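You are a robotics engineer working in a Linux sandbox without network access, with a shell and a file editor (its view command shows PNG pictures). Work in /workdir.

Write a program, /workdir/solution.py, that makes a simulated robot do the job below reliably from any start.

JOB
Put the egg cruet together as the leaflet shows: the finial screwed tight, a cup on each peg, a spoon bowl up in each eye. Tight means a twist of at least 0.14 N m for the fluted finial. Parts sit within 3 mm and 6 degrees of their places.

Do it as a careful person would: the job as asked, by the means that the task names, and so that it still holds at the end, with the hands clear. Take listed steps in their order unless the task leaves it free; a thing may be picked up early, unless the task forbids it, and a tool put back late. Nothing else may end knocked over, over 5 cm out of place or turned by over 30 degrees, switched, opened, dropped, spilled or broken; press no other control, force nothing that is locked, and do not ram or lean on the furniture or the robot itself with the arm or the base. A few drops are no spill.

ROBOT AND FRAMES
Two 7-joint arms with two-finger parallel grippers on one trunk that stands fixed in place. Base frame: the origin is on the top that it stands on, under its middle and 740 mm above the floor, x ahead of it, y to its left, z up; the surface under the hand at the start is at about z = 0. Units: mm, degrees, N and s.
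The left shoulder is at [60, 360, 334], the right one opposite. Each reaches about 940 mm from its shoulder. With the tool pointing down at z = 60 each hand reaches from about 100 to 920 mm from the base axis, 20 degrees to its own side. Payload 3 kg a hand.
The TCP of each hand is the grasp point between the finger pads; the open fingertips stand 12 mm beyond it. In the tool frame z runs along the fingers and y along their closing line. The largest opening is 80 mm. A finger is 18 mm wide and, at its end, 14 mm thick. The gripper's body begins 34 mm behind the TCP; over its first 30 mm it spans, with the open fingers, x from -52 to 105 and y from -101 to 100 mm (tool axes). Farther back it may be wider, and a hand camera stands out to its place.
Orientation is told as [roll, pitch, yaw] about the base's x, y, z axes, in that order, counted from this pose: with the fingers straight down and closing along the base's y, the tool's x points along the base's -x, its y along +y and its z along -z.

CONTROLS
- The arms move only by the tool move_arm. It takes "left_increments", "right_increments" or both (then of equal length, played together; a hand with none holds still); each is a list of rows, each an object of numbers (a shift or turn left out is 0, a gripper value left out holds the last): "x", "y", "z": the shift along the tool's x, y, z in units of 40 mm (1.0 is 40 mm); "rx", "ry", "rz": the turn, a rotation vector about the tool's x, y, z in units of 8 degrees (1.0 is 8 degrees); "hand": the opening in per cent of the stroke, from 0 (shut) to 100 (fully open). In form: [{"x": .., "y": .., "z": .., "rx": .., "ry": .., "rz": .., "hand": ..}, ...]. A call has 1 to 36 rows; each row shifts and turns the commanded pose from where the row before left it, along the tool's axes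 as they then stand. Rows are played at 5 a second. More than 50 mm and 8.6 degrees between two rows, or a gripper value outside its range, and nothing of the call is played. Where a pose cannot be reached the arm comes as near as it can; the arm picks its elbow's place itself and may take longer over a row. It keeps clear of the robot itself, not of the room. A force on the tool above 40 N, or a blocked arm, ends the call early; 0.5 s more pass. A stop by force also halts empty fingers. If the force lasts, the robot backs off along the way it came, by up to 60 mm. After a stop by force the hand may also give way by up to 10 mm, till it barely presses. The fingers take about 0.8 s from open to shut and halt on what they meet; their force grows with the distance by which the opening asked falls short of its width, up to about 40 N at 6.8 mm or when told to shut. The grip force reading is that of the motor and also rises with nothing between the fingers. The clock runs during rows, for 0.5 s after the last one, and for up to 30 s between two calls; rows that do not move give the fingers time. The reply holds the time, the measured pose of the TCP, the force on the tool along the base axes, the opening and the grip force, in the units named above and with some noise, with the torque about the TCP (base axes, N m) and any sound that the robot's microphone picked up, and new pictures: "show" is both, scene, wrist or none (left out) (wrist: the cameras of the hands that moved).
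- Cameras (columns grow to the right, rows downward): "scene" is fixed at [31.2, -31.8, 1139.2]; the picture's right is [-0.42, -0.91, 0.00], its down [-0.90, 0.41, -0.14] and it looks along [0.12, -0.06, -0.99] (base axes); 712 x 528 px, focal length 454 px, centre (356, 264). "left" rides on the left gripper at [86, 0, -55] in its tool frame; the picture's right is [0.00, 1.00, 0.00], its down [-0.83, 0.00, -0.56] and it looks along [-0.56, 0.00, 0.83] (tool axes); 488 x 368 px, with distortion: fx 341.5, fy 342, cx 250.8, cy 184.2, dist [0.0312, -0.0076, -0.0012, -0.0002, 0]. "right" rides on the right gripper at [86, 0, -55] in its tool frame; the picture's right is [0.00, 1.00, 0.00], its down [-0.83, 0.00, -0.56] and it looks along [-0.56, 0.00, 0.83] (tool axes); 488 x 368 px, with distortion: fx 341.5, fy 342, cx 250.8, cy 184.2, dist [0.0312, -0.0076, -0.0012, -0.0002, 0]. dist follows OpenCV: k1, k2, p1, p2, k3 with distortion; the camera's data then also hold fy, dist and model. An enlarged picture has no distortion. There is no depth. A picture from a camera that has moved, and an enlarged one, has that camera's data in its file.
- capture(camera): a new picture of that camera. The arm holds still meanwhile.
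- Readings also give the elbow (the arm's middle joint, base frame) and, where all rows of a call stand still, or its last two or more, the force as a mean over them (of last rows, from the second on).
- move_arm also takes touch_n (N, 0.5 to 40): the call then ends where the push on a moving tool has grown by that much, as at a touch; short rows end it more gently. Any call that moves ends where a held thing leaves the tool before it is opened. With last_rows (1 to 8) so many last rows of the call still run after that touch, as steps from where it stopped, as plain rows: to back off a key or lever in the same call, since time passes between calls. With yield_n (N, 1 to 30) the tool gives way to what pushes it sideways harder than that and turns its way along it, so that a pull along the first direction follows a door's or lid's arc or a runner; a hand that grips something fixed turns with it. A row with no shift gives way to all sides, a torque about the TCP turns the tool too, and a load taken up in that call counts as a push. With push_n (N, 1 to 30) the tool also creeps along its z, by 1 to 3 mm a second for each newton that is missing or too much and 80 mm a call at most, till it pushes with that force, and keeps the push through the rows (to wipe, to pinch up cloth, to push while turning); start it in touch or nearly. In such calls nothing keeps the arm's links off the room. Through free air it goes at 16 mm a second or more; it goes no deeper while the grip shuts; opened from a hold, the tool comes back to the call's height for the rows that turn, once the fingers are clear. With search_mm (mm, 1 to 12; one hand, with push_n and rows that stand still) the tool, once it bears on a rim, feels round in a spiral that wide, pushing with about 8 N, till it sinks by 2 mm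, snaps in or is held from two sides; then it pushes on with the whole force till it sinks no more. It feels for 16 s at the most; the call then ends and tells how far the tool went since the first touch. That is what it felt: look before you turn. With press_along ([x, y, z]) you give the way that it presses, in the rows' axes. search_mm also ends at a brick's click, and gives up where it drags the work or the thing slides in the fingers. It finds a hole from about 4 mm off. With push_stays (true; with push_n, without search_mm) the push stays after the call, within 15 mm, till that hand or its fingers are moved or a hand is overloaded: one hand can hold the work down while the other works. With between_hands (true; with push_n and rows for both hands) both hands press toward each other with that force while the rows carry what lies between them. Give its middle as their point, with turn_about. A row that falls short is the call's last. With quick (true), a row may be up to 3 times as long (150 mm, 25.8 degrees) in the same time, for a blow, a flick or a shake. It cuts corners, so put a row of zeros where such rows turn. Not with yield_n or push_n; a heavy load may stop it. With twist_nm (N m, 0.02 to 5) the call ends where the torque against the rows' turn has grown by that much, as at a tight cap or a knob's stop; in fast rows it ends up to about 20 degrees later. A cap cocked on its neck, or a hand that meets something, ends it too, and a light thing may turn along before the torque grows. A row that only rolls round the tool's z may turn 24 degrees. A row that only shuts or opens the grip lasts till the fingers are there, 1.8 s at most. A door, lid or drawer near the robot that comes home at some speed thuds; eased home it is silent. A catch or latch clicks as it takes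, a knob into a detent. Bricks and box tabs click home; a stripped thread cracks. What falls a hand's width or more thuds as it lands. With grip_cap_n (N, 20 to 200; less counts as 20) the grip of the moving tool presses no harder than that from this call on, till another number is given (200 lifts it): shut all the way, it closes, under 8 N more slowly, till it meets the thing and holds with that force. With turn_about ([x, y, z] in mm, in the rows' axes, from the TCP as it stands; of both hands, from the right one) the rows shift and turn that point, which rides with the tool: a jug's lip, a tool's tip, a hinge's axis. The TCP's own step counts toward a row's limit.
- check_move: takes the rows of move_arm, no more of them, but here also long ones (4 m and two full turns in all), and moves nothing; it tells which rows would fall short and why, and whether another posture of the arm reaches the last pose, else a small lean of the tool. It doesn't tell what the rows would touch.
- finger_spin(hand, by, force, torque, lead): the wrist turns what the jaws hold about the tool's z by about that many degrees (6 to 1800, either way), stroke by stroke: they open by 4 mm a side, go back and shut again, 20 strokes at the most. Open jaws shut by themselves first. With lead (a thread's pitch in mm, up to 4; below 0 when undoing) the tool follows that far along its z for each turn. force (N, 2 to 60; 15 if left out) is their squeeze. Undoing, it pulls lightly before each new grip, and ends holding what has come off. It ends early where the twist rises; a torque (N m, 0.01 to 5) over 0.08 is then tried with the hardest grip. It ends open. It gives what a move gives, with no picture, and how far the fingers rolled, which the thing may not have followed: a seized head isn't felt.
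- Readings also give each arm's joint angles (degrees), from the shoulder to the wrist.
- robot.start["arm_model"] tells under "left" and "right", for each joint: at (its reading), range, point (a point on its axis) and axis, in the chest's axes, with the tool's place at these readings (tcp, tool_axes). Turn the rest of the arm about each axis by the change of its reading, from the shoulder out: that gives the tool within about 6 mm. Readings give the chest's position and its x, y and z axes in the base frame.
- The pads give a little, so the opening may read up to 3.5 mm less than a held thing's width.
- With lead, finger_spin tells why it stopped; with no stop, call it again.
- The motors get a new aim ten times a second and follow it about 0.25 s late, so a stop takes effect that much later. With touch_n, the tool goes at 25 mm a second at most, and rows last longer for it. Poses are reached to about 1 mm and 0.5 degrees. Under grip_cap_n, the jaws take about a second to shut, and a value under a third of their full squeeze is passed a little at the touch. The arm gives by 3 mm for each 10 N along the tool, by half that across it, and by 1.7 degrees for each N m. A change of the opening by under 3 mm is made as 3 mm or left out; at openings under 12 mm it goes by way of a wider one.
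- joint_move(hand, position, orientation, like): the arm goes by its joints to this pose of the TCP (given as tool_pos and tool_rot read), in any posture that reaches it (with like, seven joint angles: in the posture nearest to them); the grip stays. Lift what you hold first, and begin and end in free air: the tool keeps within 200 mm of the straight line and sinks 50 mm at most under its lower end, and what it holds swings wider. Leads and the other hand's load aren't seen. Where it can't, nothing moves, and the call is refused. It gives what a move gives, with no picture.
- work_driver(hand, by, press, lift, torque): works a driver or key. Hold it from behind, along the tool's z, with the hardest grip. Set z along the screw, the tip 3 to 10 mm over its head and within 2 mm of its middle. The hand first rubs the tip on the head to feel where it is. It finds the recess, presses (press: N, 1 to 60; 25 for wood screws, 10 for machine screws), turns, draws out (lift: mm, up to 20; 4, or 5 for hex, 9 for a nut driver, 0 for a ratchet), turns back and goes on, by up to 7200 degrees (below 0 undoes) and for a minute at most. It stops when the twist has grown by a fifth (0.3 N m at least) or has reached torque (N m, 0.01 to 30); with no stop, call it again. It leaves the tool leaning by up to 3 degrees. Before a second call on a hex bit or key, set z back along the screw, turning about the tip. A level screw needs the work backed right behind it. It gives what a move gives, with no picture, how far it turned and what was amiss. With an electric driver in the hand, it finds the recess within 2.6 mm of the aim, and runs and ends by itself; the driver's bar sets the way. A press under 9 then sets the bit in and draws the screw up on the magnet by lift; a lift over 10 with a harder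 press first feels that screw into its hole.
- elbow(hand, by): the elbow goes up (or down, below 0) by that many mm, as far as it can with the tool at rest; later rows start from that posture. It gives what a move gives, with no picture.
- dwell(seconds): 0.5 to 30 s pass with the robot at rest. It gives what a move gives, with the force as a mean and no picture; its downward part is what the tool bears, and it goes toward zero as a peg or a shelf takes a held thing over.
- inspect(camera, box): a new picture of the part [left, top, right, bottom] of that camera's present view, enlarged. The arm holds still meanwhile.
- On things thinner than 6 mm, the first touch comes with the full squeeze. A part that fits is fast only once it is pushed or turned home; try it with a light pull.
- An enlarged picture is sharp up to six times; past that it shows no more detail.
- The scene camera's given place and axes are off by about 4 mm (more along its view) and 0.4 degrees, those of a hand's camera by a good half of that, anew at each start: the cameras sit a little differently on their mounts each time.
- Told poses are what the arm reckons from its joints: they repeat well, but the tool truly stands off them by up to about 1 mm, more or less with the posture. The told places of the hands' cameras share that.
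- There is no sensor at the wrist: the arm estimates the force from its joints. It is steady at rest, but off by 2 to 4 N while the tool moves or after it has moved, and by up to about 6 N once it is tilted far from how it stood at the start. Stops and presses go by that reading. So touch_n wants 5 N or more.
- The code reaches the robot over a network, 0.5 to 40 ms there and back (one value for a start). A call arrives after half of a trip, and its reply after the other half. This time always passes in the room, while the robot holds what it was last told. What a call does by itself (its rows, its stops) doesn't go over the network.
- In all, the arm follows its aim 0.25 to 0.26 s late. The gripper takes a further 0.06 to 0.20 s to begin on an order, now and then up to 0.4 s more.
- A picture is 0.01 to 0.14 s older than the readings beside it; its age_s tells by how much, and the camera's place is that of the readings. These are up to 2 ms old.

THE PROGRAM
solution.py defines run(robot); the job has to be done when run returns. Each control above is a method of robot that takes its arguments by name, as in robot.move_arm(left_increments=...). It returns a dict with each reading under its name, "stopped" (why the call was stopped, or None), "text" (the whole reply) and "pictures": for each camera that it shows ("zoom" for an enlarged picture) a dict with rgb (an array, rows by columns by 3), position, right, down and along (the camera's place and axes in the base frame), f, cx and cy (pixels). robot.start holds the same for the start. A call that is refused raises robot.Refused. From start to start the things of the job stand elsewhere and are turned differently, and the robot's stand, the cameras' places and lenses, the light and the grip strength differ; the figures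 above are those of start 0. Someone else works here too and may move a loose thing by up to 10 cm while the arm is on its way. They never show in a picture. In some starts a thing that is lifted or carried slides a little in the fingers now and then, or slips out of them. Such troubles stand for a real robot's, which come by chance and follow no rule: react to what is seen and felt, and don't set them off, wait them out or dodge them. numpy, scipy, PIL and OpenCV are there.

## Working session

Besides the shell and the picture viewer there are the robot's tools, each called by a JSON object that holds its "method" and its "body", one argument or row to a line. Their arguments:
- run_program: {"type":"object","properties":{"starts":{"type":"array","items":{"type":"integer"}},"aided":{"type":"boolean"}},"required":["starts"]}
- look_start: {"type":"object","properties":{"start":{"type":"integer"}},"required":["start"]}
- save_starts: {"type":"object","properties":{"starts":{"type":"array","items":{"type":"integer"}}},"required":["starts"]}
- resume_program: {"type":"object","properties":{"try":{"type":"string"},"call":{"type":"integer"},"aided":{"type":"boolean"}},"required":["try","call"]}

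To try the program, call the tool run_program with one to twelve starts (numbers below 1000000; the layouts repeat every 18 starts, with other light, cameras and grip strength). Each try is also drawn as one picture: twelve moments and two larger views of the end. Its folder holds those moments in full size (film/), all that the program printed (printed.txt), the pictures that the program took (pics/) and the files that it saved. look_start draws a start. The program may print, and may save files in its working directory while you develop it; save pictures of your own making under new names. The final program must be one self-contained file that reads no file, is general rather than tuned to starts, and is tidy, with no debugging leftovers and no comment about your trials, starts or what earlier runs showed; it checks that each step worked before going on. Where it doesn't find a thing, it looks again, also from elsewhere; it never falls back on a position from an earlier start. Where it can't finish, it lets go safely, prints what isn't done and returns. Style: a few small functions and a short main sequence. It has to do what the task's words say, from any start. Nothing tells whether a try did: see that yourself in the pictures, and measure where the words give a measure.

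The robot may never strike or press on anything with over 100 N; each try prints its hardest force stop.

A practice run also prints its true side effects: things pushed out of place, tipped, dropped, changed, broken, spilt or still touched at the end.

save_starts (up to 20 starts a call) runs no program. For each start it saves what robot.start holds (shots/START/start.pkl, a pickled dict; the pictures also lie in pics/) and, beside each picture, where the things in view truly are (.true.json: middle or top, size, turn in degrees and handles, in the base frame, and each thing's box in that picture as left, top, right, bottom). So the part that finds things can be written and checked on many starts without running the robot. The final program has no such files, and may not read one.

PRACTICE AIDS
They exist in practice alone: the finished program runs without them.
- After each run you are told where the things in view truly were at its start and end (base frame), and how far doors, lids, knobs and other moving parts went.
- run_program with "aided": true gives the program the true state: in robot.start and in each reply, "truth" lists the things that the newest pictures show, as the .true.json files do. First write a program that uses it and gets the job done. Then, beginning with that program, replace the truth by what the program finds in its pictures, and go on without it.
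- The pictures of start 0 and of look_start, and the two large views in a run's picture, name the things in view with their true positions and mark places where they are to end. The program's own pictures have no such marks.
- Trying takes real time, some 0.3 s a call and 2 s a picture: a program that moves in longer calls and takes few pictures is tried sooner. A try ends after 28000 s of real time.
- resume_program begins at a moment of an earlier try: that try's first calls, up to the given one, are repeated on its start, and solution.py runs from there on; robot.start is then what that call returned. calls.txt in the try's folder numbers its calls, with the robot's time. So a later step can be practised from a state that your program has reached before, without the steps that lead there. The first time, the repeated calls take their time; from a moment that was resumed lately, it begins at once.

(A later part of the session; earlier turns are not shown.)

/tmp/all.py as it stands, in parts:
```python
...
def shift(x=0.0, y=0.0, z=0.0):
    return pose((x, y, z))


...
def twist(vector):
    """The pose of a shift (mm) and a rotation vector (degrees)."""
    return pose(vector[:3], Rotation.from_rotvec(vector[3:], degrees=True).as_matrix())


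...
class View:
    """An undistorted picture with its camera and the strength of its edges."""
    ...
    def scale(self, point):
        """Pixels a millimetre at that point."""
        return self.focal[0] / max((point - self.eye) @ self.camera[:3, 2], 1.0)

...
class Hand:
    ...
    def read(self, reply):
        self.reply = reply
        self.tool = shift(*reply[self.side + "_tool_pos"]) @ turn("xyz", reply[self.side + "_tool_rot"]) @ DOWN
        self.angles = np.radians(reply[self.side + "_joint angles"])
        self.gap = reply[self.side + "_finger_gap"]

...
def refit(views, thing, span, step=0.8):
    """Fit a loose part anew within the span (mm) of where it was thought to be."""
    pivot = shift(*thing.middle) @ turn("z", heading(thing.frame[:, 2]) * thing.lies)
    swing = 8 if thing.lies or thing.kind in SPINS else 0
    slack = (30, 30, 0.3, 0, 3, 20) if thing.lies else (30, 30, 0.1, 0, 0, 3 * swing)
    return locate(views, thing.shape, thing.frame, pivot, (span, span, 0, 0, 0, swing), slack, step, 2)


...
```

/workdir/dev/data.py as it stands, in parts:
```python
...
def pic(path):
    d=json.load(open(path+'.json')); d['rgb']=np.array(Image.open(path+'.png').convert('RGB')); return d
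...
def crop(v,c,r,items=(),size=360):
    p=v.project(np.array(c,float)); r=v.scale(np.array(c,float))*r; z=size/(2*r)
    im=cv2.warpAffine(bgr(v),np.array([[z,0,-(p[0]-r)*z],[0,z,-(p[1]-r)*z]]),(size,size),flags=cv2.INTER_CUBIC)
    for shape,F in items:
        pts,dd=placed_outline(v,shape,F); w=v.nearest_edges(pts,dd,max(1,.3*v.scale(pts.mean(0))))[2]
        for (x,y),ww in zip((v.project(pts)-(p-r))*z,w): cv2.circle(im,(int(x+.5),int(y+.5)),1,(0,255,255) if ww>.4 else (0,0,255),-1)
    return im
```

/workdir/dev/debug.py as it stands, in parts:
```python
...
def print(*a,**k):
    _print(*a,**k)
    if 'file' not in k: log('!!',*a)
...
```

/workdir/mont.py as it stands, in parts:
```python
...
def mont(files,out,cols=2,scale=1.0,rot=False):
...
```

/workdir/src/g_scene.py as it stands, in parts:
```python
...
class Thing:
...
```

```bash
cd /workdir && cat src/k_hands.py src/l_job.py; cat dev/debug.py dev/data.py dev/sub.py dev/offline.py dev/common.py dev/truthscene.py
```

```text
# ---------------------------------------------------------------- taking and placing

SQUEEZE, HOVER = 20, 60


def choose_plan(cell, things, goals):
    """The best plan for any of the things that the arm's own check agrees with."""
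    for _ in range(6):
        best = Plan()
        for thing in things:
            if best.cost > 2.5:
                plan = plan_transfer(cell.scene, cell.hands, thing, goals, best.cost)
                best = plan if plan.thing else best
        if not best.thing:
            raise Trouble(f"there is no way to take the {things[0].kind}")
        cell.travel(best.hand, above(best.hand, best.pick, HOVER))
        if best.hand.can_reach(best.pick.tool):
            return best
        best.hand.refused.append(best.pick.tool)
    raise Trouble(f"the {things[0].kind} is out of reach")


def sight(cell, hand, thing):
    """Look closely at a thing that is about to be taken; gives the small move that it needs from its known place."""
    view, known = cell.close_up(hand, thing, 14), thing.frame
    if thing.kind == "spoon":
        fit = locate([view], thing.shape, known, known @ shift(z=25), (2, 2, 0, 3, 3, 0), (1.5, 1.5, 0.2, 3, 3, 2))
    else:
        fit = refit([view], thing, 8)
    if fit.share < LEAST_SHARE[thing.kind] - 0.1:
        cell.scene.drop(thing)
        raise Trouble(f"the {thing.kind} is not where it was seen")
    thing.frame = fit.frame
    return fit.frame @ inverse(known)


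def check_grip(hand):
    if not max(1.5, hand.held_by.width - 5) < hand.gap < hand.held_by.width + 3:
        raise Trouble(f"the {hand.held.kind} is not in the fingers")


def take(cell, plan):
    """From above the thing: look, go down, grip it and lift it."""
    hand, thing = plan.hand, plan.thing
    change = sight(cell, hand, thing)
    tool = change @ plan.pick.tool
    if thing.kind == "spoon":
        tool = pose(tool[:3, 3], plan.pick.tool[:3, :3])
    if cell.scene.space().round_hand(tool, plan.grip.open) < 0.5:
        raise Trouble(f"there is no room for the fingers at the {thing.kind}")
    hand.grip(plan.grip.open)
    hand.go(raised(tool, HOVER - 10), rest=0)
    hand.go(tool, stride=20, touch_n=8)
    hand.settle(tool)
    hand.grip(0, SQUEEZE)
    hand.held, hand.hold, hand.held_by = thing, plan.hold, plan.grip
    check_grip(hand)
    hand.go(raised(tool, RACK_TOP + 12 if thing.kind == "spoon" else 25), stride=15)
    check_grip(hand)


def measure_hold(hand, also=()):
    """See how the held thing really sits in the fingers; gives the view."""
    check_grip(hand)
    shape, frame = hand.held.shape, hand.tool @ hand.hold
    view = hand.look(np.vstack([apply(frame, shape.hull), *also]), 8)
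    if hand.held.kind == "spoon":
        spans, slack = (3, 0, 3, 5, 9, 0), (3, 0.7, 3, 5, 10, 3)
    else:
        spans, slack = (6, 0, 6, 0, 12, 0), (3, 0.3, 3, 0.7, 4, 0.7)
    usual = refine([view], shape, view.tool @ hand.hold, view.tool, np.divide(slack, 5), reach=1.2)
    slid = locate([view], shape, view.tool @ hand.hold, view.tool, spans, slack, 1.0, 4)
    fit = slid if slid.evidence > usual.evidence + 0.1 * abs(usual.evidence) + 6 else usual
    if fit.share > LEAST_SHARE[hand.held.kind] - 0.1:
        hand.hold = inverse(view.tool) @ fit.frame
    return view


def nearest_goal(hand, goals):
    """The goal, turned as suits it best, that is nearest to the held thing."""
    frame = hand.tool @ hand.hold
    return min(alike(hand.held.kind, goals), key=lambda goal: np.linalg.norm((goal - frame)[:2] * [30, 30, 0, 1]))


def line_up(cell, hand, goals, clearance):
    """Bring the held thing right over one of the goals, just clear of its pin; gives that goal."""
    for _ in range(4):
        space = cell.scene.space(hand.held)
        stop = plan_place(space, hand, hand.held.kind, hand.held_by, hand.hold, goals)
        if stop.tool is None:
            raise Trouble(f"there is no way to place the {hand.held.kind} as it is held")
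        cell.travel(hand, above(hand, stop, clearance + 16), 100)
        if not hand.can_reach(stop.tool):
            hand.refused.append(stop.tool)
            continue
        goal = stop.tool @ hand.hold
        measure_hold(hand)
        tool = goal @ inverse(hand.hold)
        if space.round_hand(tool, hand.held_by.width + 6) > 1 and apart(tool, stop.tool) < 15:
            hand.settle(raised(tool, clearance + 6))
            return goal
    raise Trouble(f"the {hand.held.kind} could not be lined up")


def lower(hand, goal, clearance):
    """Let the held thing down over its pin until it rests; tells whether it came down all the way."""
    tool = goal @ inverse(hand.hold)
    for _ in range(4):
        hand.move(raised(tool, -3), stride=5, touch_n=7)
        check_grip(hand)
        height = hand.tool[2, 3] - tool[2, 3]
        if height < 3:
            return True
        if height > clearance - 5:
            hand.move(hand.aim, rest=3, push_n=8, search_mm=5, press_along=(-hand.tool[2, :3]).tolist())
            if hand.tool[2, 3] - tool[2, 3] > clearance - 2:
                return False
        sideways = np.clip(0.15 * np.array(hand.reply[hand.side + "_ft_force"][:2]), -1, 1)
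        tool = shift(*hand.tool[:2, 3] - tool[:2, 3] + sideways) @ tool
    return False


def let_go(hand):
    """Open just enough, rise clear and open fully."""
    thing, hand.held = hand.held, None
    thing.frame = hand.tool @ hand.hold
    hand.grip(hand.gap + 6.5)
    hand.go(raised(hand.tool, HOVER), stride=15)
    hand.grip(80)


def seat_on_pin(cell, hand, seats, pin_top):
    """Put the held part over the rod or a peg, down to one of the seats; gives that seat."""
    clearance = pin_top - seats[0][2, 3]
    for _ in range(3):
        goal = line_up(cell, hand, seats, clearance)
        if lower(hand, goal, clearance):
            let_go(hand)
            return goal
        hand.go(raised(hand.tool, clearance + 16 - (hand.tool @ hand.hold)[2, 3] + goal[2, 3]), stride=10)
    raise Trouble(f"the {hand.held.kind} does not go on")


def see_carrier(cell, view):
    """Fit the carrier anew in this view, without what stands in it or over it."""
    carrier = cell.scene.one("carrier")
    hide(view, cell.scene.all("collar", "finial", "spoon"), 0.5)
    fit = locate([view], carrier.shape, carrier.frame, carrier.frame, (2, 2, 0, 0, 0, 6), (2, 2, 0.3, 0.3, 0.3, 6))
    if fit.share > 0.4:
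        carrier.frame = fit.frame
    return fit


def spoon_seats(cell, height=0.0):
    carrier, stand = cell.scene.one("carrier").frame, cell.scene.one("stand").frame
    return [shift(*(carrier @ eye @ shift(z=16))[:2, 3], stand[2, 3] + TRAY_FLOOR + DISH_FLOOR + height)
            @ turn("z", heading((carrier @ eye)[:, 0]) + 180) for eye in EYES]


def seat_in_eye(cell, hand, goals):
    """Stand the held spoon in the eye at one of the goals; gives its seat."""
    spoon, eye_top = hand.held, cell.scene.one("carrier").frame[2, 3] + SHAPES["carrier"].height
    clearance = eye_top - goals[0][2, 3]
    for _ in range(3):
        goal = line_up(cell, hand, goals, clearance)
        for _ in range(4):
            view = measure_hold(hand, [raised(goal, clearance - 6)[:3, 3]])
            spoon.frame = view.tool @ hand.hold
            see_carrier(cell, view)
            goal = min(spoon_seats(cell, SPOON_DROP), key=lambda seat: apart(seat, goal))
            tool = goal @ inverse(hand.hold)
            if np.linalg.norm((spoon.frame - goal)[:2, 3]) < 0.6 and lean(spoon.frame) < 1.5:
                break
            hand.settle(raised(tool, clearance + 6), 0.25)
        else:
            continue
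        space = cell.scene.space(spoon)
        while (tool @ hand.hold)[2, 3] > goal[2, 3] - SPOON_DROP + 6 and space.round_hand(raised(tool, -4), hand.gap + 8) > 5:
            tool = raised(tool, -4)
        down = hand.move(tool, stride=5, touch_n=6)
        view = measure_hold(hand)
        frame = view.tool @ hand.hold
        if down and np.linalg.norm(apply(frame, (eye_top - frame[2, 3]) * UP)[:2] - goal[:2, 3]) < 2.5:
            let_go(hand)
            return raised(goal, -SPOON_DROP)
        hand.go(raised(hand.tool, eye_top + 16 - frame[2, 3]), stride=10)
    raise Trouble("the spoon does not go into its eye")


# ---------------------------------------------------------------- the job

STACK = ("rest", "column", "carrier", "collar", "finial")
THREAD, PITCH, TORQUE, SPOON_DROP = 7.0, 1.25, 0.2, 28.0


def free_seats(cell, kind):
    """The frames in which a part of this kind is still to be let go."""
    stand = cell.scene.one("stand").frame
    if kind in STACK:
        below = sum(SHAPES[part].height for part in STACK[:STACK.index(kind)])
        return [stand @ shift(z=TRAY_FLOOR + below + THREAD * (kind == "finial"))]
    seats = spoon_seats(cell, SPOON_DROP) if kind == "spoon" else [stand @ peg @ shift(z=TRAY_FLOOR) for peg in PEGS]
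    taken = [thing.seat for thing in cell.scene.all(kind) if thing.seat is not None]
    seats = [seat for seat in seats if all(np.linalg.norm((seat - other)[:2, 3]) > 12 for other in taken)]
    if kind == "spoon":
        return [max(seats, key=lambda seat: np.linalg.norm(seat[:3, 3] - cell.hands[1].chain.shoulder))]
    return seats


def fetch(cell, kind, round_):
    """Find a loose part of this kind and pick it up; gives the hand."""
    if not cell.scene.loose(kind):
        cell.survey(round_)
    if not cell.scene.loose(kind):
        raise Trouble(f"no loose {kind} was found")
    seats, things = free_seats(cell, kind), cell.scene.loose(kind)
    things.sort(key=lambda thing: (not thing.lies, -round(thing.middle[0] / 30), -thing.middle[1]))
    if kind != "spoon":
        cell.look_over(things[0].middle)
        things = sorted(cell.scene.loose(kind), key=lambda thing: apart(thing.frame, things[0].frame))
    if not things:
        raise Trouble(f"the {kind} has gone from its place")
    plan = choose_plan(cell, things, seats)
    take(cell, plan)
    return plan.hand


def check_seated(cell, hand, thing, seat):
    """Look whether the part stands in its seat, and enter it there."""
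    thing.frame = seat
    view = cell.close_up(hand, thing, 10)
    swing = 4 * (thing.kind == "spoon")
    pivot = seat @ shift(z=58 if swing else 0)
    fit = locate([view], thing.shape, seat, pivot, (2, 2, 0, swing, swing, 0), (2, 2, 0.5, 0.5 + swing, 0.5 + swing, 5))
    if fit.share < LEAST_SHARE[thing.kind] - 0.15:
        cell.scene.drop(thing)
        raise Trouble(f"the {thing.kind} is not seen in its place")
    thing.seat = seat
    if thing.kind in ("carrier", "spoon"):
        thing.frame = fit.frame


def recover(cell):
    """After trouble: if the fingers hold nothing, get clear with them open."""
    hand = cell.active
    if hand.held:
        with suppress(Trouble):
            return check_grip(hand)
        cell.scene.drop(hand.held)
        hand.held = None
        hand.grip(hand.gap + 8)
    hand.move(raised(hand.tool, max(0, 200 - hand.tool[2, 3])), stride=20)
    hand.grip(80)


def install(cell, kind):
    """Put one part of this kind in its place, trying anew after trouble."""
    for round_ in range(7):
        try:
            hand = cell.active if cell.active.held else fetch(cell, kind, round_)
            thing, seats = hand.held, free_seats(cell, kind)
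            if kind == "spoon":
                seat = seat_in_eye(cell, hand, seats)
            else:
                seat = seat_on_pin(cell, hand, seats, BOARD_TOP + (PEG_TOP if kind == "cup" else ROD_TOP))
            return check_seated(cell, hand, thing, seat)
        except (Trouble, cell.robot.Refused) as trouble:
            print(f"{kind}: {trouble}")
            recover(cell)
    raise Trouble(f"a {kind} is not in its place")


def tighten(cell):
    """Screw the finial down until it takes the torque."""
    finial, hand = cell.scene.one("finial"), cell.active
    grip, bottom, depth = GRIPS["finial"][0], finial.seat[2, 3] - THREAD, 0.0
    for _ in range(6):
        tools = [frame @ shift(z=grip.height + 2 - depth) @ DOWN for frame in alike("finial", [finial.seat])]
        stop = best_stop(hand, cell.scene.space(), tools, grip.open)
        cell.travel(hand, above(hand, stop, 45), 200)
        hand.grip(grip.open)
        hand.go(stop.tool, stride=20, touch_n=8)
        hand.settle(stop.tool)
        hand.grip(0, 200)
        if abs(hand.gap - grip.width) > 3.5:
            raise Trouble("the finial is not between the fingers")
        hand.read(cell.robot.finger_spin(hand=hand.side, by=1500, force=15, torque=TORQUE, lead=PITCH))
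        hand.aim, tight = hand.tool, "rose to the torque" in (hand.reply["stopped"] or "")
        depth = min(THREAD, depth + stop.tool[2, 3] - hand.tool[2, 3])
        hand.go(raised(hand.tool, HOVER), stride=15)
        hand.grip(80)
        if tight:
            finial.frame = finial.seat = raised(finial.seat, bottom - finial.seat[2, 3])
            return
    raise Trouble("the finial is not tight")


def run(robot):
    cell = Cell(robot)
    try:
        cell.set_up()
        for kind in STACK:
            install(cell, kind)
        tighten(cell)
        for kind in 6 * ["cup"] + 6 * ["spoon"]:
            install(cell, kind)
    except (Trouble, robot.Refused) as trouble:
        print(f"Not done: {trouble}")
    cell.park(cell.active)


# ---- dev only: logging wrappers
import pickle, time, sys, functools, traceback
from PIL import Image
LOG=open('log.txt','w',buffering=1); STATE={'n':0,'t':0.0,'calls':0,'pic':0}
def log(*a): print('[%d %.0fs]'%(STATE['calls'],STATE['t']),*a,file=LOG)
def P(F): return '(%.1f %.1f %.1f) ln %.1f'%(*F[:3,3],lean(F))
def desc(T): return '(%d %d %d) yaw %d tilt %d'%(*T[:3,3],heading(np.cross(T[:3,1],UP)),np.degrees(np.arcsin(T[2,0])))
def overlay(name,view,shape,frames):
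    im=view.rgb.copy(); im[view.blocked>0]=im[view.blocked>0]*0.75
    for F,cols in zip(frames,(((80,120,255),(80,120,255)),((255,255,0),(255,0,0)))[-len(frames):]):
        pts,dd=placed_outline(view,shape,F); w=view.nearest_edges(pts,dd,max(1,0.3*view.scale(pts.mean(0))))[2]
        for (x,y),ww in zip(view.project(pts).round().astype(int),w):
            if 0<=x<im.shape[1] and 0<=y<im.shape[0]: im[y,x]=cols[int(ww<.4)]
    Image.fromarray(im[::-1,::-1]).save('o%03d_%s.png'%(STATE['calls'],name))
    d={k:v for k,v in view.__dict__.items() if k not in('responses','tensor')}
    pickle.dump((d,frames),open('o%03d_%s.pkl'%(STATE['calls'],name),'wb'))
_locate=locate
def locate(views,shape,frame,pivot,*a,**k):
    fit=_locate(views,shape,frame,pivot,*a,**k); f=sys._getframe(1); who=f.f_code.co_name
    if who=='refit': who=f.f_back.f_code.co_name
    if who not in('identify','calibrate','<listcomp>'):
        kind=[n for n in SHAPES if SHAPES[n] is shape][0]
        log(' ',who,kind,'d',untwist(inverse(pivot)@fit.frame@inverse(frame)@pivot).round(1),'share %.2f shown %.2f ev %.0f'%(fit.share,fit.shown,fit.evidence),P(fit.frame))
        overlay(who+'_'+kind,views[-1],shape,[frame,fit.frame])
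    return fit
_refine=refine
def refine(views,shape,frame,pivot,*a,**k):
    fit=_refine(views,shape,frame,pivot,*a,**k)
    if sys._getframe(1).f_code.co_name=='measure_hold': log('  usual d',untwist(inverse(pivot)@fit.frame@inverse(frame)@pivot).round(1),'share %.2f ev %.0f'%(fit.share,fit.evidence))
    return fit
def logged(owner,name,fmt):
    f=getattr(owner,name) if owner else globals()[name]
    @functools.wraps(f)
    def g(*a,**k):
        t=time.process_time(); r=f(*a,**k); s=fmt(r,*a,**k)
        if s: log(name,s,'cpu %.0f'%(time.process_time()-t))
        return r
    setattr(owner,name,g) if owner else globals().__setitem__(name,g)
logged(None,'identify',lambda r,v,sc,p,*a:r and '%s -> %s'%(p[:2].round(),(r.kind,r.middle.round(1).tolist(),round(lean(r.frame)))))
logged(None,'calibrate',lambda r,*a:'%s %s'%(untwist(r[0]).round(1),P(r[1])))
logged(None,'choose_plan',lambda p,*a:'%s %s %s cost %.1f | %s -> %s'%(p.thing.kind,p.thing.middle.round(),p.hand.side,p.cost,desc(p.pick.tool),desc(p.place.tool)))
logged(None,'lower',lambda r,h,g,c:'%s dz %.1f'%(r,(h.tool@h.hold)[2,3]-g[2,3]))
logged(None,'take',lambda r,c,p:'gap %.1f'%p.hand.gap)
logged(Scene,'drop',lambda r,s,*t:t and str([(x.kind,x.middle.round().tolist()) for x in t]))
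_print=print
def print(*a,**k):
    _print(*a,**k)
    if 'file' not in k: log('!!',*a)
def instrument(robot):
    for name in('move_arm','capture','inspect','check_move','joint_move','finger_spin','dwell'):
        def mk(f,name):
            def g(**k):
                r=f(**k); STATE['calls']+=1; STATE['t']=r.get('time',STATE['t']) or STATE['t']; s='left' if 'left_increments' in k or k.get('hand')=='left' else 'right'
                if r.get('stopped') or r.get('sound') or (name=='move_arm' and 'out of reach' in r['text']):
                    log('  *',name,(r.get('stopped') or 'reach')[:110],r.get('sound') or '',r[s+'_tool_pos'],'F',r[s+'_ft_force'],'gap',r[s+'_finger_gap'])
                return r
            return g
        setattr(robot,name,mk(getattr(robot,name),name))
_run=run
def run(robot):
    np.set_printoptions(suppress=True,linewidth=200); instrument(robot); t=time.time()
    try: _run(robot)
    finally: log('END real %.0f cpu %.0f'%(time.time()-t,time.process_time()))
exec(open('/workdir/dev/offline.py').read())
sys.path.insert(0,'/workdir'); from mont import mont
def surveys(which=None):
    for f in sorted(glob.glob('/workdir/runs/02[12]_start*/survey.pkl')):
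        n=int(f.split('start')[1].split('/')[0])
        if which is None or n in which: yield n,pickle.load(open(f,'rb'))
def mkview(d,shot):
    tag,p,T,q,g=shot; v=View(p,d['err']); v.tool=v.told@inverse(d['mount'])
    for box in corners(finger_boxes(g)): v.block(apply(v.tool,box),0.7*v.scale(v.tool[:3,3]))
    return v
def draw(im,v,shape,frame,col=(0,255,255)):
    pts,_=placed_outline(v,shape,frame)
    for x,y in v.project(pts).round().astype(int):
        if 0<=x<im.shape[1] and 0<=y<im.shape[0]: im[y,x]=col
    return im
def bgr(v): return np.ascontiguousarray(v.rgb[...,::-1])
def pic(path):
    d=json.load(open(path+'.json')); d['rgb']=np.array(Image.open(path+'.png').convert('RGB')); return d
def saved(path):
    d,frames=pickle.load(open(path,'rb'))
    v=View(dict(rgb=d['rgb'],right=d['told'][:3,0],down=d['told'][:3,1],along=d['told'][:3,2],position=d['told'][:3,3],f=d['focal'][0],fy=d['focal'][1],cx=d['centre'][0]+.5,cy=d['centre'][1]+.5))
    v.camera,v.blocked,v.tool=d['camera'],d['blocked'].copy(),d.get('tool'); return v,frames
def crop(v,c,r,items=(),size=360):
    p=v.project(np.array(c,float)); r=v.scale(np.array(c,float))*r; z=size/(2*r)
    im=cv2.warpAffine(bgr(v),np.array([[z,0,-(p[0]-r)*z],[0,z,-(p[1]-r)*z]]),(size,size),flags=cv2.INTER_CUBIC)
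    for shape,F in items:
        pts,dd=placed_outline(v,shape,F); w=v.nearest_edges(pts,dd,max(1,.3*v.scale(pts.mean(0))))[2]
        for (x,y),ww in zip((v.project(pts)-(p-r))*z,w): cv2.circle(im,(int(x+.5),int(y+.5)),1,(0,255,255) if ww>.4 else (0,0,255),-1)
    return im
def sub(path,a,b):
    path='/workdir/src/'+path; s=open(path).read(); assert s.count(a)==1,(path,a,s.count(a)); open(path,'w').write(s.replace(a,b))
import glob,json,pickle,time,sys
src=''.join(open(f).read() for f in sorted(glob.glob('/workdir/src/*.py')))+open('/workdir/dev/common.py').read()+open('/workdir/dev/truthscene.py').read()
open('/tmp/all.py','w').write(src); exec(compile(src,'/tmp/all.py','exec'))
np.set_printoptions(suppress=True,linewidth=200)
class Fake:
    def __init__(s,n): s.start=pickle.load(open(f'/workdir/shots/{n}/start.pkl','rb'))
def layout(n):
    seen={}
    for f in sorted(glob.glob(f'/workdir/shots/{n}/pics/*.true.json')):
        for t in json.load(open(f))['things']: seen[(t['name'],tuple(t['centre']))]=t
    sy=round((max(c[1] for (k,c) in seen if k=='egg spoon')+245)/20)*20
    return list(seen.values()),sy


import pickle, time
from PIL import Image
def save(name, view):
    Image.fromarray(view.rgb[::-1, ::-1]).save(name + '.png')
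    view.responses = {}
    pickle.dump(view.__dict__, open(name + '.pkl', 'wb'))
def park(h):
    sg=1 if h.side=='left' else -1
    T=shift(250,sg*680,400)@turn('z',sg*60)@DOWN; h.swing_to(T,h.chain.postures(T[None])[0][0])
def swing(h,T):
    q,c=h.chain.postures(T[None])
    if c[0]>1: print('strain',c,np.degrees(q).round())
    h.swing_to(T,q[0])
def tool(x,y,z,yaw=0,tilt=0): return shift(x,y,z)@turn('z',yaw)@turn('y',tilt)@DOWN
def up(T,d): return shift(z=d)@T
def at_z(T,z): return shift(z=z-T[2,3])@T
def info(h,tag=''):
    r=h.reply; s=h.side
    print(tag,h.tool[:3,3].round(1),'F',r[s+'_ft_force'],'T',r[s+'_ft_torque'],'gap',h.gap,r[s+'_finger_force'],(r['stopped'] or '')[:60],r.get('sound',''))
def resumed(robot):
    for side in ('left','right'):
        if side not in robot.start.get('pictures',{}):
            robot.start.setdefault('pictures',{})[side]=robot.capture(camera=side)['pictures'][side]


KINDS={'spoon rest':'rest','cream column':'column','spoon carrier':'carrier','black collar':'collar','fluted finial':'finial','plated egg cup':'cup','egg spoon':'spoon'}
def truth_scene(H,truth,sy,ly=None):
    sc=Scene()
    sc.things+=[Thing('board',shift(355,sy,9)),Thing('stand',shift(355,sy,9)),Thing('leaflet',shift(531,sy if ly is None else ly,0))]
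    sc.things+=[Thing('spoon',shift(355,sy,9)@h) for h in RACK_HOLES]
    for t in truth:
        k=KINDS.get(t['name'])
        if k and k!='spoon':
            c=np.array(t['centre']); hh=SHAPES[k].height
            if t['tilt']<10: F=shift(c[0],c[1],t['foot_top_z'][0])@turn('z',t['yaw']+90)
            else: F=shift(*c)@turn('z',t['yaw']+t.get('off',-90))@turn('y',t['tilt'])@shift(z=-hh/2)
            sc.things.append(Thing(k,F))
    return sc
```

```bash
cd /workdir && ls runs/024_start36 | head -100 | tr '\n' ' '; echo; cut -c1-220 runs/024_start36/log.txt
```

```text
calls.txt film film.png log.txt o007_find_stand_board.pkl o007_find_stand_board.png o007_find_stand_stand.pkl o007_find_stand_stand.png o035_find_leaflet_leaflet.pkl o035_find_leaflet_leaflet.png o039_find_leaflet_leaflet.pkl o039_find_leaflet_leaflet.png o148_sight_rest.pkl o148_sight_rest.png o160_measure_hold_rest.pkl o160_measure_hold_rest.png o172_measure_hold_rest.pkl o172_measure_hold_rest.png o182_check_seated_rest.pkl o182_check_seated_rest.png o189_sight_column.pkl o189_sight_column.png o200_measure_hold_column.pkl o200_measure_hold_column.png o210_measure_hold_column.pkl o210_measure_hold_column.png o220_check_seated_column.pkl o220_check_seated_column.png o232_sight_carrier.pkl o232_sight_carrier.png o244_sight_carrier.pkl o244_sight_carrier.png o257_sight_carrier.pkl o257_sight_carrier.png o269_sight_carrier.pkl o269_sight_carrier.png o281_sight_carrier.pkl o281_sight_carrier.png o293_sight_carrier.pkl o293_sight_carrier.png o305_sight_carrier.pkl o305_sight_carrier.png pics printed.txt solution.py 
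[7 14s]   find_stand stand d [   6.  -120.8   12.5   -0.     0.     0. ] share 0.63 shown 1.00 ev 673 (356.0 -120.8 21.5) ln 0.0
[7 14s]   find_stand board d [  0.5  -3.9 -11.3  -0.   -0.   -0.1] share 0.74 shown 0.52 ev 505 (356.4 -124.7 10.2) ln 0.0
[16 34s] calibrate [1.1 0.5 6.2 0.1 0.2 0.1] (355.9 -120.1 9.0) ln 0.0 cpu 3
[31 72s] calibrate [-1.7  2.   7.6  0.  -0.1  0. ] (354.7 -120.3 9.0) ln 0.0 cpu 3
[35 86s]   find_leaflet leaflet d [-40.6   5.4   0.    0.    0.1   1.6] share 0.82 shown 0.47 ev 268 (534.7 -115.0 0.0) ln 0.1
[39 97s]   find_leaflet leaflet d [-40.7   3.2   0.    0.    0.5   1.5] share 0.75 shown 0.47 ev 473 (534.6 -117.2 0.0) ln 0.5
[44 109s] identify [ 436. -350.] -> ('carrier', [442.5, -339.6, 17.0], 0) cpu 2
[45 109s] identify [ 373. -345.] -> ('finial', [366.3, -329.4, 21.5], 90) cpu 2
[53 129s] identify [346.  65.] -> ('column', [354.3, 76.3, 29.0], 0) cpu 2
[54 129s] identify [133. 132.] -> ('cup', [130.4, 154.2, 26.9], 0) cpu 2
[58 139s] identify [273. 249.] -> ('cup', [272.2, 242.5, 36.0], 0) cpu 2
[59 139s] identify [104. 235.] -> ('collar', [97.5, 233.6, 7.0], 0) cpu 2
[60 139s] identify [371. 203.] -> ('cup', [362.5, 199.8, 36.0], 0) cpu 2
[65 152s] identify [521. 264.] -> ('cup', [544.9, 271.4, 19.1], 81) cpu 2
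[67 152s] identify [474. 116.] -> ('cup', [480.7, 121.4, 36.0], 0) cpu 2
[68 152s] identify [434. 215.] -> ('cup', [438.1, 217.8, 36.0], 0) cpu 2
[101 221s] !! rest: no loose rest was found
[136 294s] identify [449.  38.] -> ('rest', [450.4, 39.4, 24.1], 0) cpu 2
[147 323s] choose_plan rest [450.  39.  24.] left cost 3.3 | (450 37 45) yaw -90 tilt 51 -> (356 -122 61) yaw -60 tilt 52 cpu 1
[148 323s]   sight rest d [-0.7  0.9 -0.1 -0.   0.   0. ] share 0.63 shown 0.76 ev 173 (449.8 40.3 9.0) ln 0.0
[156 335s] take gap 17.5 cpu 0
[160 341s]   usual d [ 0.5  0.   0.5 -0.   0.5 -0. ] share 0.52 ev 79
[160 341s]   measure_hold rest d [0.5 0.3 0.6 0.2 0.5 0.3] share 0.54 shown 0.58 ev 89 (354.5 -119.6 152.6) ln 0.3
[164 347s]   * move_arm stopped in row 6 (left hand): the force on the tool changed by as much as was asked; the commanded pose now li  [356.3, -122.8, 158.0] F [1.4, -0.8, -2.6] gap 17.5
[165 348s]   * move_arm stopped in row 3 (left hand): the force on the tool changed by as much as was asked; the commanded pose now li  [356.7, -122.5, 152.2] F [0.0, 1.8, -0.5] gap 17.5
[166 350s]   * move_arm stopped in row 5 (left hand): the force on the tool changed by as much as was asked; the commanded pose now li  [356.4, -122.6, 135.4] F [-0.7, 1.9, -2.3] gap 17.5
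[167 352s]   * move_arm stopped in row 9 (left hand): the force on the tool changed by as much as was asked; the commanded pose now li  [356.7, -122.7, 100.8] F [-2.2, 4.0, -2.7] gap 17.5
[167 352s] lower False dz 39.4 cpu 0
[172 357s]   usual d [-0.1 -0.   0.6  0.1 -0.5  0.1] share 0.46 ev 49
[172 357s]   measure_hold rest d [0.  0.3 0.3 0.1 2.  0.3] share 0.56 shown 0.57 ev 94 (354.5 -118.6 152.6) ln 2.2
[176 364s]   * move_arm stopped in row 10 (left hand): the force on the tool changed by as much as was asked; the commanded pose now l  [356.6, -122.4, 140.9] F [0.6, 0.3, -2.0] gap 17.5
[177 365s]   * move_arm stopped in row 2 (left hand): the force on the tool changed by as much as was asked; the commanded pose now li  [356.6, -122.5, 140.7] F [-2.7, 2.5, -1.7] gap 17.5
[178 369s]   * move_arm stopped in row 18 (left hand): the force on the tool changed by as much as was asked; the commanded pose now l  [356.8, -122.2, 60.9] F [1.7, 0.2, 0.6] gap 17.5
[178 369s] lower True dz -0.6 cpu 0
[182 374s]   check_seated rest d [-1.  -0.4  0.9 -0.4  0.1 -0.1] share 0.53 shown 0.79 ev 113 (354.4 -119.6 26.4) ln 0.4
[188 387s] choose_plan column [354.  76.  29.] left cost 0.9 | (355 74 32) yaw -60 tilt 51 -> (356 -122 79) yaw -60 tilt 52 cpu 1
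[189 387s]   sight column d [ 1.   3.3 -0.  -0.   0.   0. ] share 0.83 shown 1.00 ev 86 (355.4 79.7 9.0) ln 0.0
[196 398s] take gap 21.4 cpu 0
[200 404s]   usual d [-0.3  0.1  0.2 -0.  -0.1  0. ] share 0.68 ev 27
[200 404s]   measure_hold column d [-1.2  0.4  0.9  0.  -0.3  0.2] share 0.89 shown 0.54 ev 47 (356.0 -120.9 150.7) ln 0.3
[202 407s]   * move_arm stopped in row 8 (left hand): the force on the tool changed by as much as was asked; the commanded pose now li  [356.7, -121.9, 140.5] F [2.5, -0.1, -0.5] gap 20.9
[203 408s]   * move_arm stopped in row 2 (left hand): the force on the tool changed by as much as was asked; the commanded pose now li  [356.5, -122.1, 139.5] F [0.8, -2.4, -0.5] gap 20.9
[204 409s]   * move_arm stopped in row 3 (left hand): the force on the tool changed by as much as was asked; the commanded pose now li  [356.5, -121.7, 136.7] F [-0.4, 1.3, -0.9] gap 20.9
[205 410s]   * move_arm stopped in row 2 (left hand): the force on the tool changed by as much as was asked; the commanded pose now li  [356.5, -121.8, 135.5] F [1.4, 0.3, -2.2] gap 20.9
[205 410s] lower False dz 54.7 cpu 0
[210 415s]   usual d [0.2 0.  0.1 0.  0.8 0. ] share 0.89 ev 45
[210 415s]   measure_hold column d [0.2 0.  0.1 0.  0.9 0. ] share 0.89 shown 0.54 ev 45 (355.2 -121.1 153.1) ln 1.1
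[214 420s]   * move_arm stopped in row 4 (left hand): the force on the tool changed by as much as was asked; the commanded pose now li  [356.1, -123.2, 159.2] F [1.5, -1.4, -0.7] gap 20.9
[216 434s] lower True dz -2.0 cpu 0
[220 438s]   check_seated column d [-0.3 -0.6 -0.6 -0.1  0.1  0. ] share 0.73 shown 1.00 ev 67 (354.6 -120.2 54.9) ln 0.1
[231 469s] choose_plan carrier [ 442. -340.   17.] right cost 6.0 | (443 -339 24) yaw 23 tilt 11 -> (355 -119 110) yaw 59 tilt 11 cpu 0
[232 469s]   sight carrier d [-0.4 -0.  -0.1 -0.   0.  -0. ] share 0.48 shown 1.00 ev 131 (442.1 -339.7 8.9) ln 0.0
[235 474s]   * move_arm stopped in row 3 (right hand): the force on the tool changed by as much as was asked; the commanded pose now l  [443.1, -340.8, 35.3] F [1.5, 0.6, 1.4] gap 55.9
[235 474s] !! carrier: the right hand did not get through: stopped in row 3 (right hand): the force on the tool changed by as much as was asked; the commanded pose now lies on the row's line, as far along as the tool got
[243 488s] choose_plan carrier [ 442. -340.   17.] right cost 6.0 | (442 -339 23) yaw 23 tilt 12 -> (355 -119 110) yaw 59 tilt 11 cpu 0
[244 488s]   sight carrier d [ 0.3  0.2 -0.1 -0.   0.  -0. ] share 0.51 shown 1.00 ev 155 (442.3 -339.5 8.8) ln 0.0
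[247 493s]   * move_arm stopped in row 3 (right hand): the force on the tool changed by as much as was asked; the commanded pose now l  [444.0, -339.8, 35.2] F [-0.3, -0.1, -0.4] gap 55.9
[247 493s] !! carrier: the right hand did not get through: stopped in row 3 (right hand): the force on the tool changed by as much as was asked; the commanded pose now lies on the row's line, as far along as the tool got
[252 501s] drop [('finial', [366.0, -329.0, 22.0])] cpu 0
[253 501s] identify [ 376. -341.] -> ('finial', [370.1, -327.4, 21.5], 90) cpu 2
[256 508s] choose_plan carrier [ 442. -339.   17.] right cost 6.0 | (442 -339 23) yaw 23 tilt 12 -> (355 -119 110) yaw 59 tilt 11 cpu 0
[257 508s]   sight carrier d [-0.6 -0.3 -0.1 -0.   0.   0.7] share 0.48 shown 1.00 ev 130 (441.7 -339.8 8.7) ln 0.0
[260 513s]   * move_arm stopped in row 3 (right hand): the force on the tool changed by as much as was asked; the commanded pose now l  [442.4, -339.6, 35.1] F [0.9, 0.7, 1.1] gap 55.9
[260 513s] !! carrier: the right hand did not get through: stopped in row 3 (right hand): the force on the tool changed by as much as was asked; the commanded pose now lies on the row's line, as far along as the tool got
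[268 528s] choose_plan carrier [ 442. -340.   17.] right cost 6.0 | (442 -339 23) yaw 24 tilt 12 -> (355 -119 110) yaw 59 tilt 11 cpu 0
[269 528s]   sight carrier d [-0.2 -0.2 -0.1 -0.   0.   0.6] share 0.52 shown 1.00 ev 165 (441.5 -339.9 8.5) ln 0.0
[272 532s]   * move_arm stopped in row 3 (right hand): the force on the tool changed by as much as was asked; the commanded pose now l  [442.7, -339.7, 35.2] F [-0.5, 0.2, -0.9] gap 55.9
[272 532s] !! carrier: the right hand did not get through: stopped in row 3 (right hand): the force on the tool changed by as much as was asked; the commanded pose now lies on the row's line, as far along as the tool got
[280 546s] choose_plan carrier [ 441. -340.   17.] right cost 6.0 | (442 -339 23) yaw 25 tilt 12 -> (355 -119 110) yaw 59 tilt 11 cpu 0
[281 546s]   sight carrier d [-1.  -0.4 -0.1 -0.   0.  -0.1] share 0.51 shown 1.00 ev 153 (440.5 -340.4 8.4) ln 0.0
[284 551s]   * move_arm stopped in row 3 (right hand): the force on the tool changed by as much as was asked; the commanded pose now l  [440.7, -340.0, 35.0] F [1.8, 0.0, -0.1] gap 55.9
[284 551s] !! carrier: the right hand did not get through: stopped in row 3 (right hand): the force on the tool changed by as much as was asked; the commanded pose now lies on the row's line, as far along as the tool got
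[292 566s] choose_plan carrier [ 441. -340.   16.] right cost 6.0 | (441 -340 23) yaw 25 tilt 12 -> (355 -119 110) yaw 59 tilt 11 cpu 0
[293 566s]   sight carrier d [-0.5 -0.1 -0.1 -0.   0.   0.1] share 0.54 shown 1.00 ev 182 (440.1 -340.5 8.3) ln 0.0
[296 570s]   * move_arm stopped in row 3 (right hand): the force on the tool changed by as much as was asked; the commanded pose now l  [440.4, -339.0, 35.3] F [0.1, -0.2, -1.1] gap 55.9
[296 570s] !! carrier: the right hand did not get through: stopped in row 3 (right hand): the force on the tool changed by as much as was asked; the commanded pose now lies on the row's line, as far along as the tool got
[304 584s] choose_plan carrier [ 440. -340.   16.] right cost 6.0 | (440 -340 23) yaw 25 tilt 12 -> (355 -119 110) yaw 59 tilt 11 cpu 0
[305 584s]   sight carrier d [-0.5  0.  -0.2 -0.   0.  -0.7] share 0.56 shown 1.00 ev 205 (439.6 -340.4 8.1) ln 0.0
[308 589s]   * move_arm stopped in row 3 (right hand): the force on the tool changed by as much as was asked; the commanded pose now l  [440.3, -339.6, 35.1] F [-0.8, -0.4, -2.0] gap 55.9
[308 589s] !! carrier: the right hand did not get through: stopped in row 3 (right hand): the force on the tool changed by as much as was asked; the commanded pose now lies on the row's line, as far along as the tool got
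[310 593s] !! Not done: a carrier is not in its place
[312 599s] END real 769 cpu 96
```

```bash
cd /workdir && rm -f v/m.png; python3 mont.py 2 1.3 n runs/024_start36/o232_sight_carrier.png runs/024_start36/o305_sight_carrier.png runs/024_start36/o200_measure_hold_column.png runs/024_start36/o160_measure_hold_rest.png; sed -n 232,237p runs/024_start36/calls.txt | cut -c1-600; cat mont.py
```

```text
232 469.1 s inspect
233 470.8 s move_arm
234 471.6 s move_arm
235 474.0 s move_arm
236 476.7 s move_arm
237 477.8 s move_arm
import sys,cv2,numpy as np,glob
def mont(files,out,cols=2,scale=1.0,rot=False):
    ims=[]
    for f in files:
        im=cv2.imread(f) if isinstance(f,str) else f
        if rot: im=im[::-1,::-1].copy()
        if scale!=1: im=cv2.resize(im,None,fx=scale,fy=scale,interpolation=cv2.INTER_CUBIC if scale>1 else cv2.INTER_AREA)
        if isinstance(f,str): cv2.putText(im,f.split('/')[-1][:-4],(3,12),0,0.42,(0,255,255),1)
        ims.append(im)
    h=max(i.shape[0] for i in ims); w=max(i.shape[1] for i in ims)
    rows=(len(ims)+cols-1)//cols
    M=np.zeros((rows*h,cols*w,3),np.uint8)
    for k,im in enumerate(ims): M[k//cols*h:k//cols*h+im.shape[0],k%cols*w:k%cols*w+im.shape[1]]=im
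    cv2.imwrite(out,M)
if __name__=='__main__':
    a=sys.argv[1:]; cols=int(a[0]); scale=float(a[1]); rot=a[2]=='r'
    mont(a[3:],'/workdir/v/m.png',cols,scale,rot)
```

View /workdir/v/m.png

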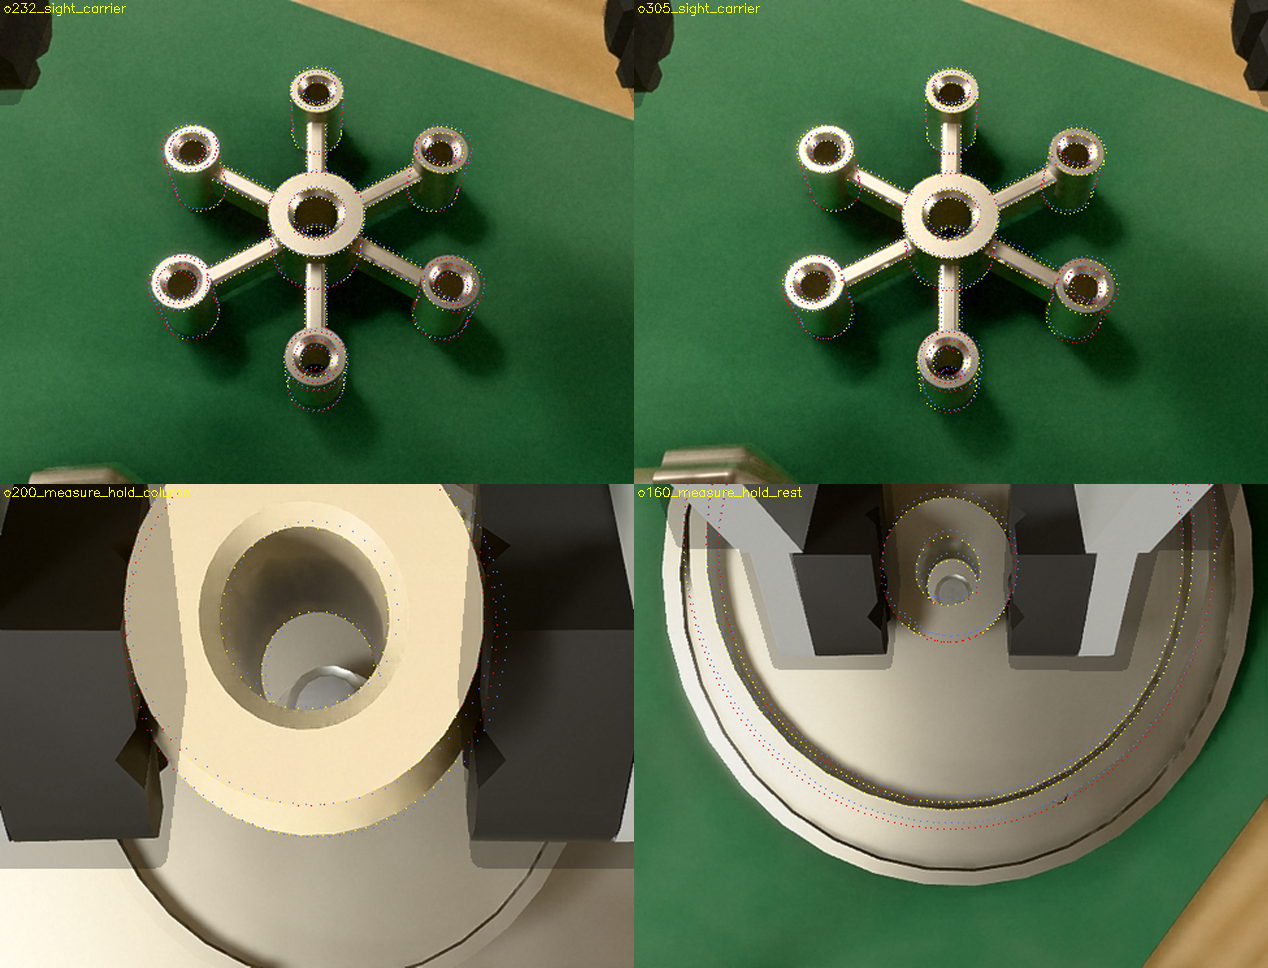

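```bash
cd /workdir && ls runs/024_start36/pics | grep png | tr '\n' ' '; echo; sed -n 40,72p runs/024_start36/calls.txt | tr '\n' ';'; cat /tmp/t4b.py
```

```text
000_left.png 000_right.png 000_scene.png 009_right.png 013_right.png 017_right.png 021_right.png 032_left.png 037_left.png 041_left.png 046_left.png 051_left.png 056_left.png 057_zoom.png 058_zoom.png 062_left.png 063_zoom.png 067_left.png 068_zoom.png 069_zoom.png 073_left.png 074_zoom.png 075_zoom.png 076_zoom.png 081_left.png 082_zoom.png 083_zoom.png 084_zoom.png 085_zoom.png 089_left.png 090_zoom.png 091_zoom.png 093_zoom.png 099_left.png 100_zoom.png 104_left.png 107_left.png 108_zoom.png 113_left.png 116_left.png 117_zoom.png 121_left.png 122_zoom.png 123_zoom.png 124_zoom.png 132_left.png 133_zoom.png 134_zoom.png 135_zoom.png 136_zoom.png 137_zoom.png 139_zoom.png 142_left.png 143_zoom.png 147_left.png 151_left.png 152_zoom.png 153_zoom.png 154_zoom.png 155_zoom.png 157_zoom.png 158_zoom.png 159_zoom.png 162_left.png 163_zoom.png 169_left.png 172_left.png 177_zoom.png 190_zoom.png 202_zoom.png 213_zoom.png 217_left.png 221_zoom.png 233_zoom.png 243_zoom.png 254_zoom.png 258_left.png 267_zoom.png 276_right.png 280_zoom.png 288_right.png 289_zoom.png 294_zoom.png 302_right.png 306_zoom.png 315_right.png 319_zoom.png 327_right.png 332_zoom.png 340_right.png 344_zoom.png 
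40 105.7 s move_arm;41 107.7 s move_arm;42 109.0 s move_arm;43 109.0 s capture;44 109.0 s inspect;45 111.2 s inspect;46 120.4 s move_arm;47 121.8 s move_arm;48 121.8 s capture;49 121.8 s inspect;50 127.4 s move_arm;51 128.7 s move_arm;52 128.8 s capture;53 128.8 s inspect;54 130.7 s inspect;55 137.4 s move_arm;56 138.7 s move_arm;57 138.7 s capture;58 138.8 s inspect;59 140.8 s inspect;60 142.7 s inspect;61 149.1 s move_arm;62 150.7 s joint_move;63 152.0 s move_arm;64 152.0 s capture;65 152.1 s inspect;66 154.0 s inspect;67 155.8 s inspect;68 157.6 s inspect;69 163.6 s move_arm;70 164.9 s move_arm;71 164.9 s capture;72 165.0 s inspect;exec(open('/workdir/dev/data.py').read())
rng=np.random.default_rng(0); R={}
for n,d in surveys(eval(sys.argv[1])):
    sc=Scene(); sc.things.append(Thing('board',d['stand']))
    for s in d['shots']:
        if s[0][0]!='zoom': continue
        t=[t for t in d['truth'] if (t['name'],tuple(t['centre']))==s[0][1]][0]; c=np.array(t['centre'])
        v=mkview(d,s); F=identify(v,sc,c+rng.uniform(-15,15,3)); rank=sorted(F,key=lambda f:-f[1].evidence); b=rank[0]
        assert b[0].kind==KINDS[t['name']],(n,t)
        R.setdefault((b[0].kind,t['tilt']>10),[]).append('e%.0f s%.2f z%.1f (%.0f)'%(b[1].evidence,b[1].share,(b[0].middle-c)[2],rank[1][1].evidence))
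for k in sorted(R): print(k,sorted(R[k],key=lambda s:s.split()[1])[:4])
```

```bash
cd /workdir && rm -f v/m.png; P=runs/024_start36/pics; python3 mont.py 3 0.85 r $P/081_left.png $P/083_zoom.png $P/089_left.png $P/090_zoom.png $P/091_zoom.png $P/093_zoom.png $P/151_left.png $P/152_zoom.png $P/153_zoom.png
```

```text
(no output)
```

View /workdir/v/m.png

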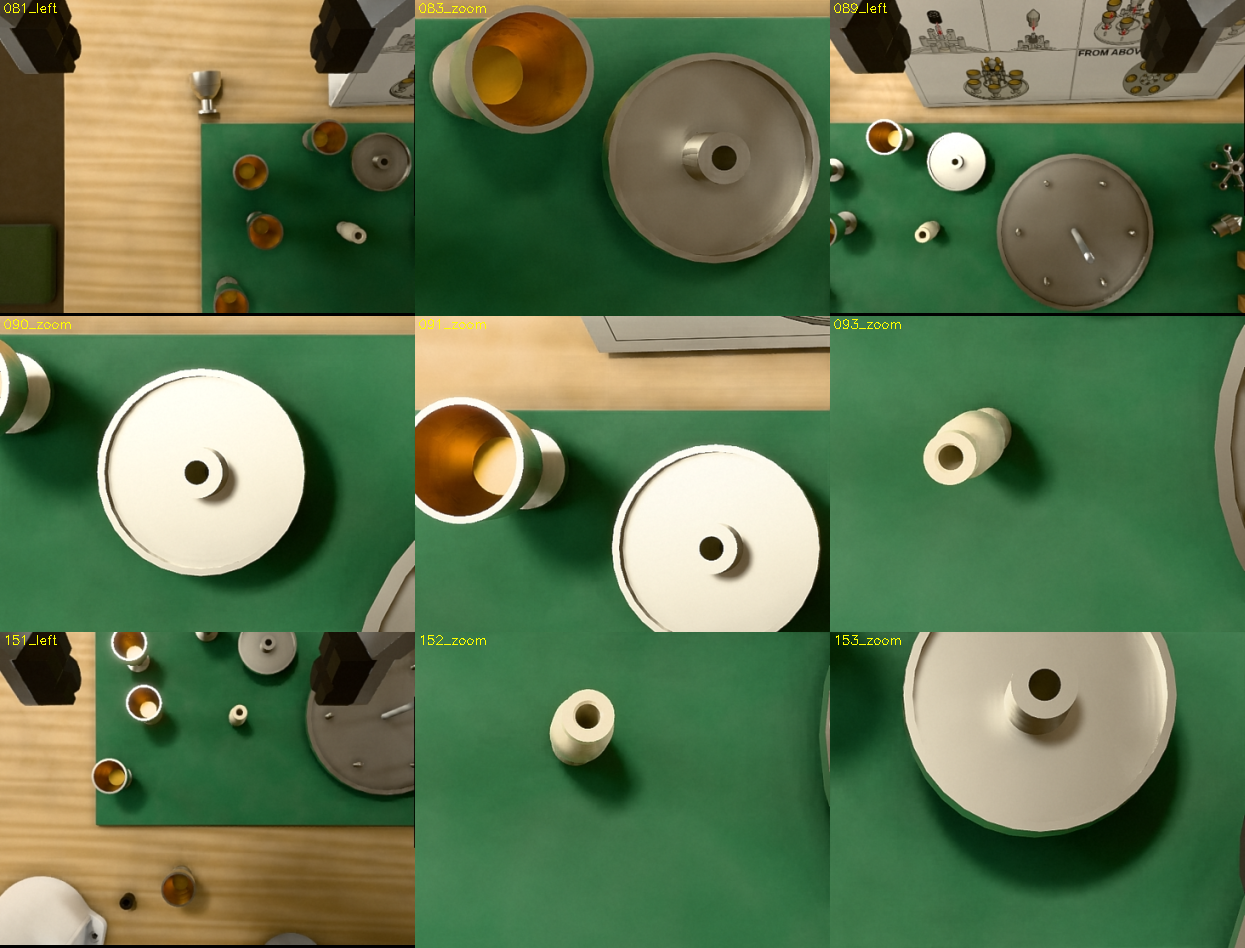

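```bash
cd /workdir && cat > /tmp/t5.py <<'E'
exec(open('/workdir/dev/data.py').read())
err=twist(np.array([-1.7,2,7.6,0,-0.1,0]))
ims=[]
for n in ('083','090','091','153'):
    v=View(pic(f'/workdir/runs/024_start36/pics/{n}_zoom'),err)
    th=Thing('rest',shift(450,40,9))
    f=refit([v],th,6); print(n,f.frame[:3,3].round(1),'share %.2f shown %.2f ev %.0f'%(f.share,f.shown,f.evidence),'noise',v.noise,'scale',v.scale(th.middle))
    ims.append(crop(v,th.middle,45,[(th.shape,f.frame)],480))
mont(ims,'/workdir/v/m.png',2)
E
rm -f v/m.png; python3 /tmp/t5.py
```

```text
083 [450.2  39.9   9. ] share 0.39 shown 1.00 ev 31 noise 0.007905273 scale 3.128704214628494
090 [450.3  38.    9. ] share 0.40 shown 1.00 ev 36 noise 0.004622336 scale 3.0868719495198196
091 [450.7  38.    9. ] share 0.45 shown 0.83 ev 66 noise 0.003679854 scale 3.0901689794720406
153 [446.2  40.4   9. ] share 0.32 shown 0.72 ev -19 noise 0.0043408847 scale 4.054192416158996
```

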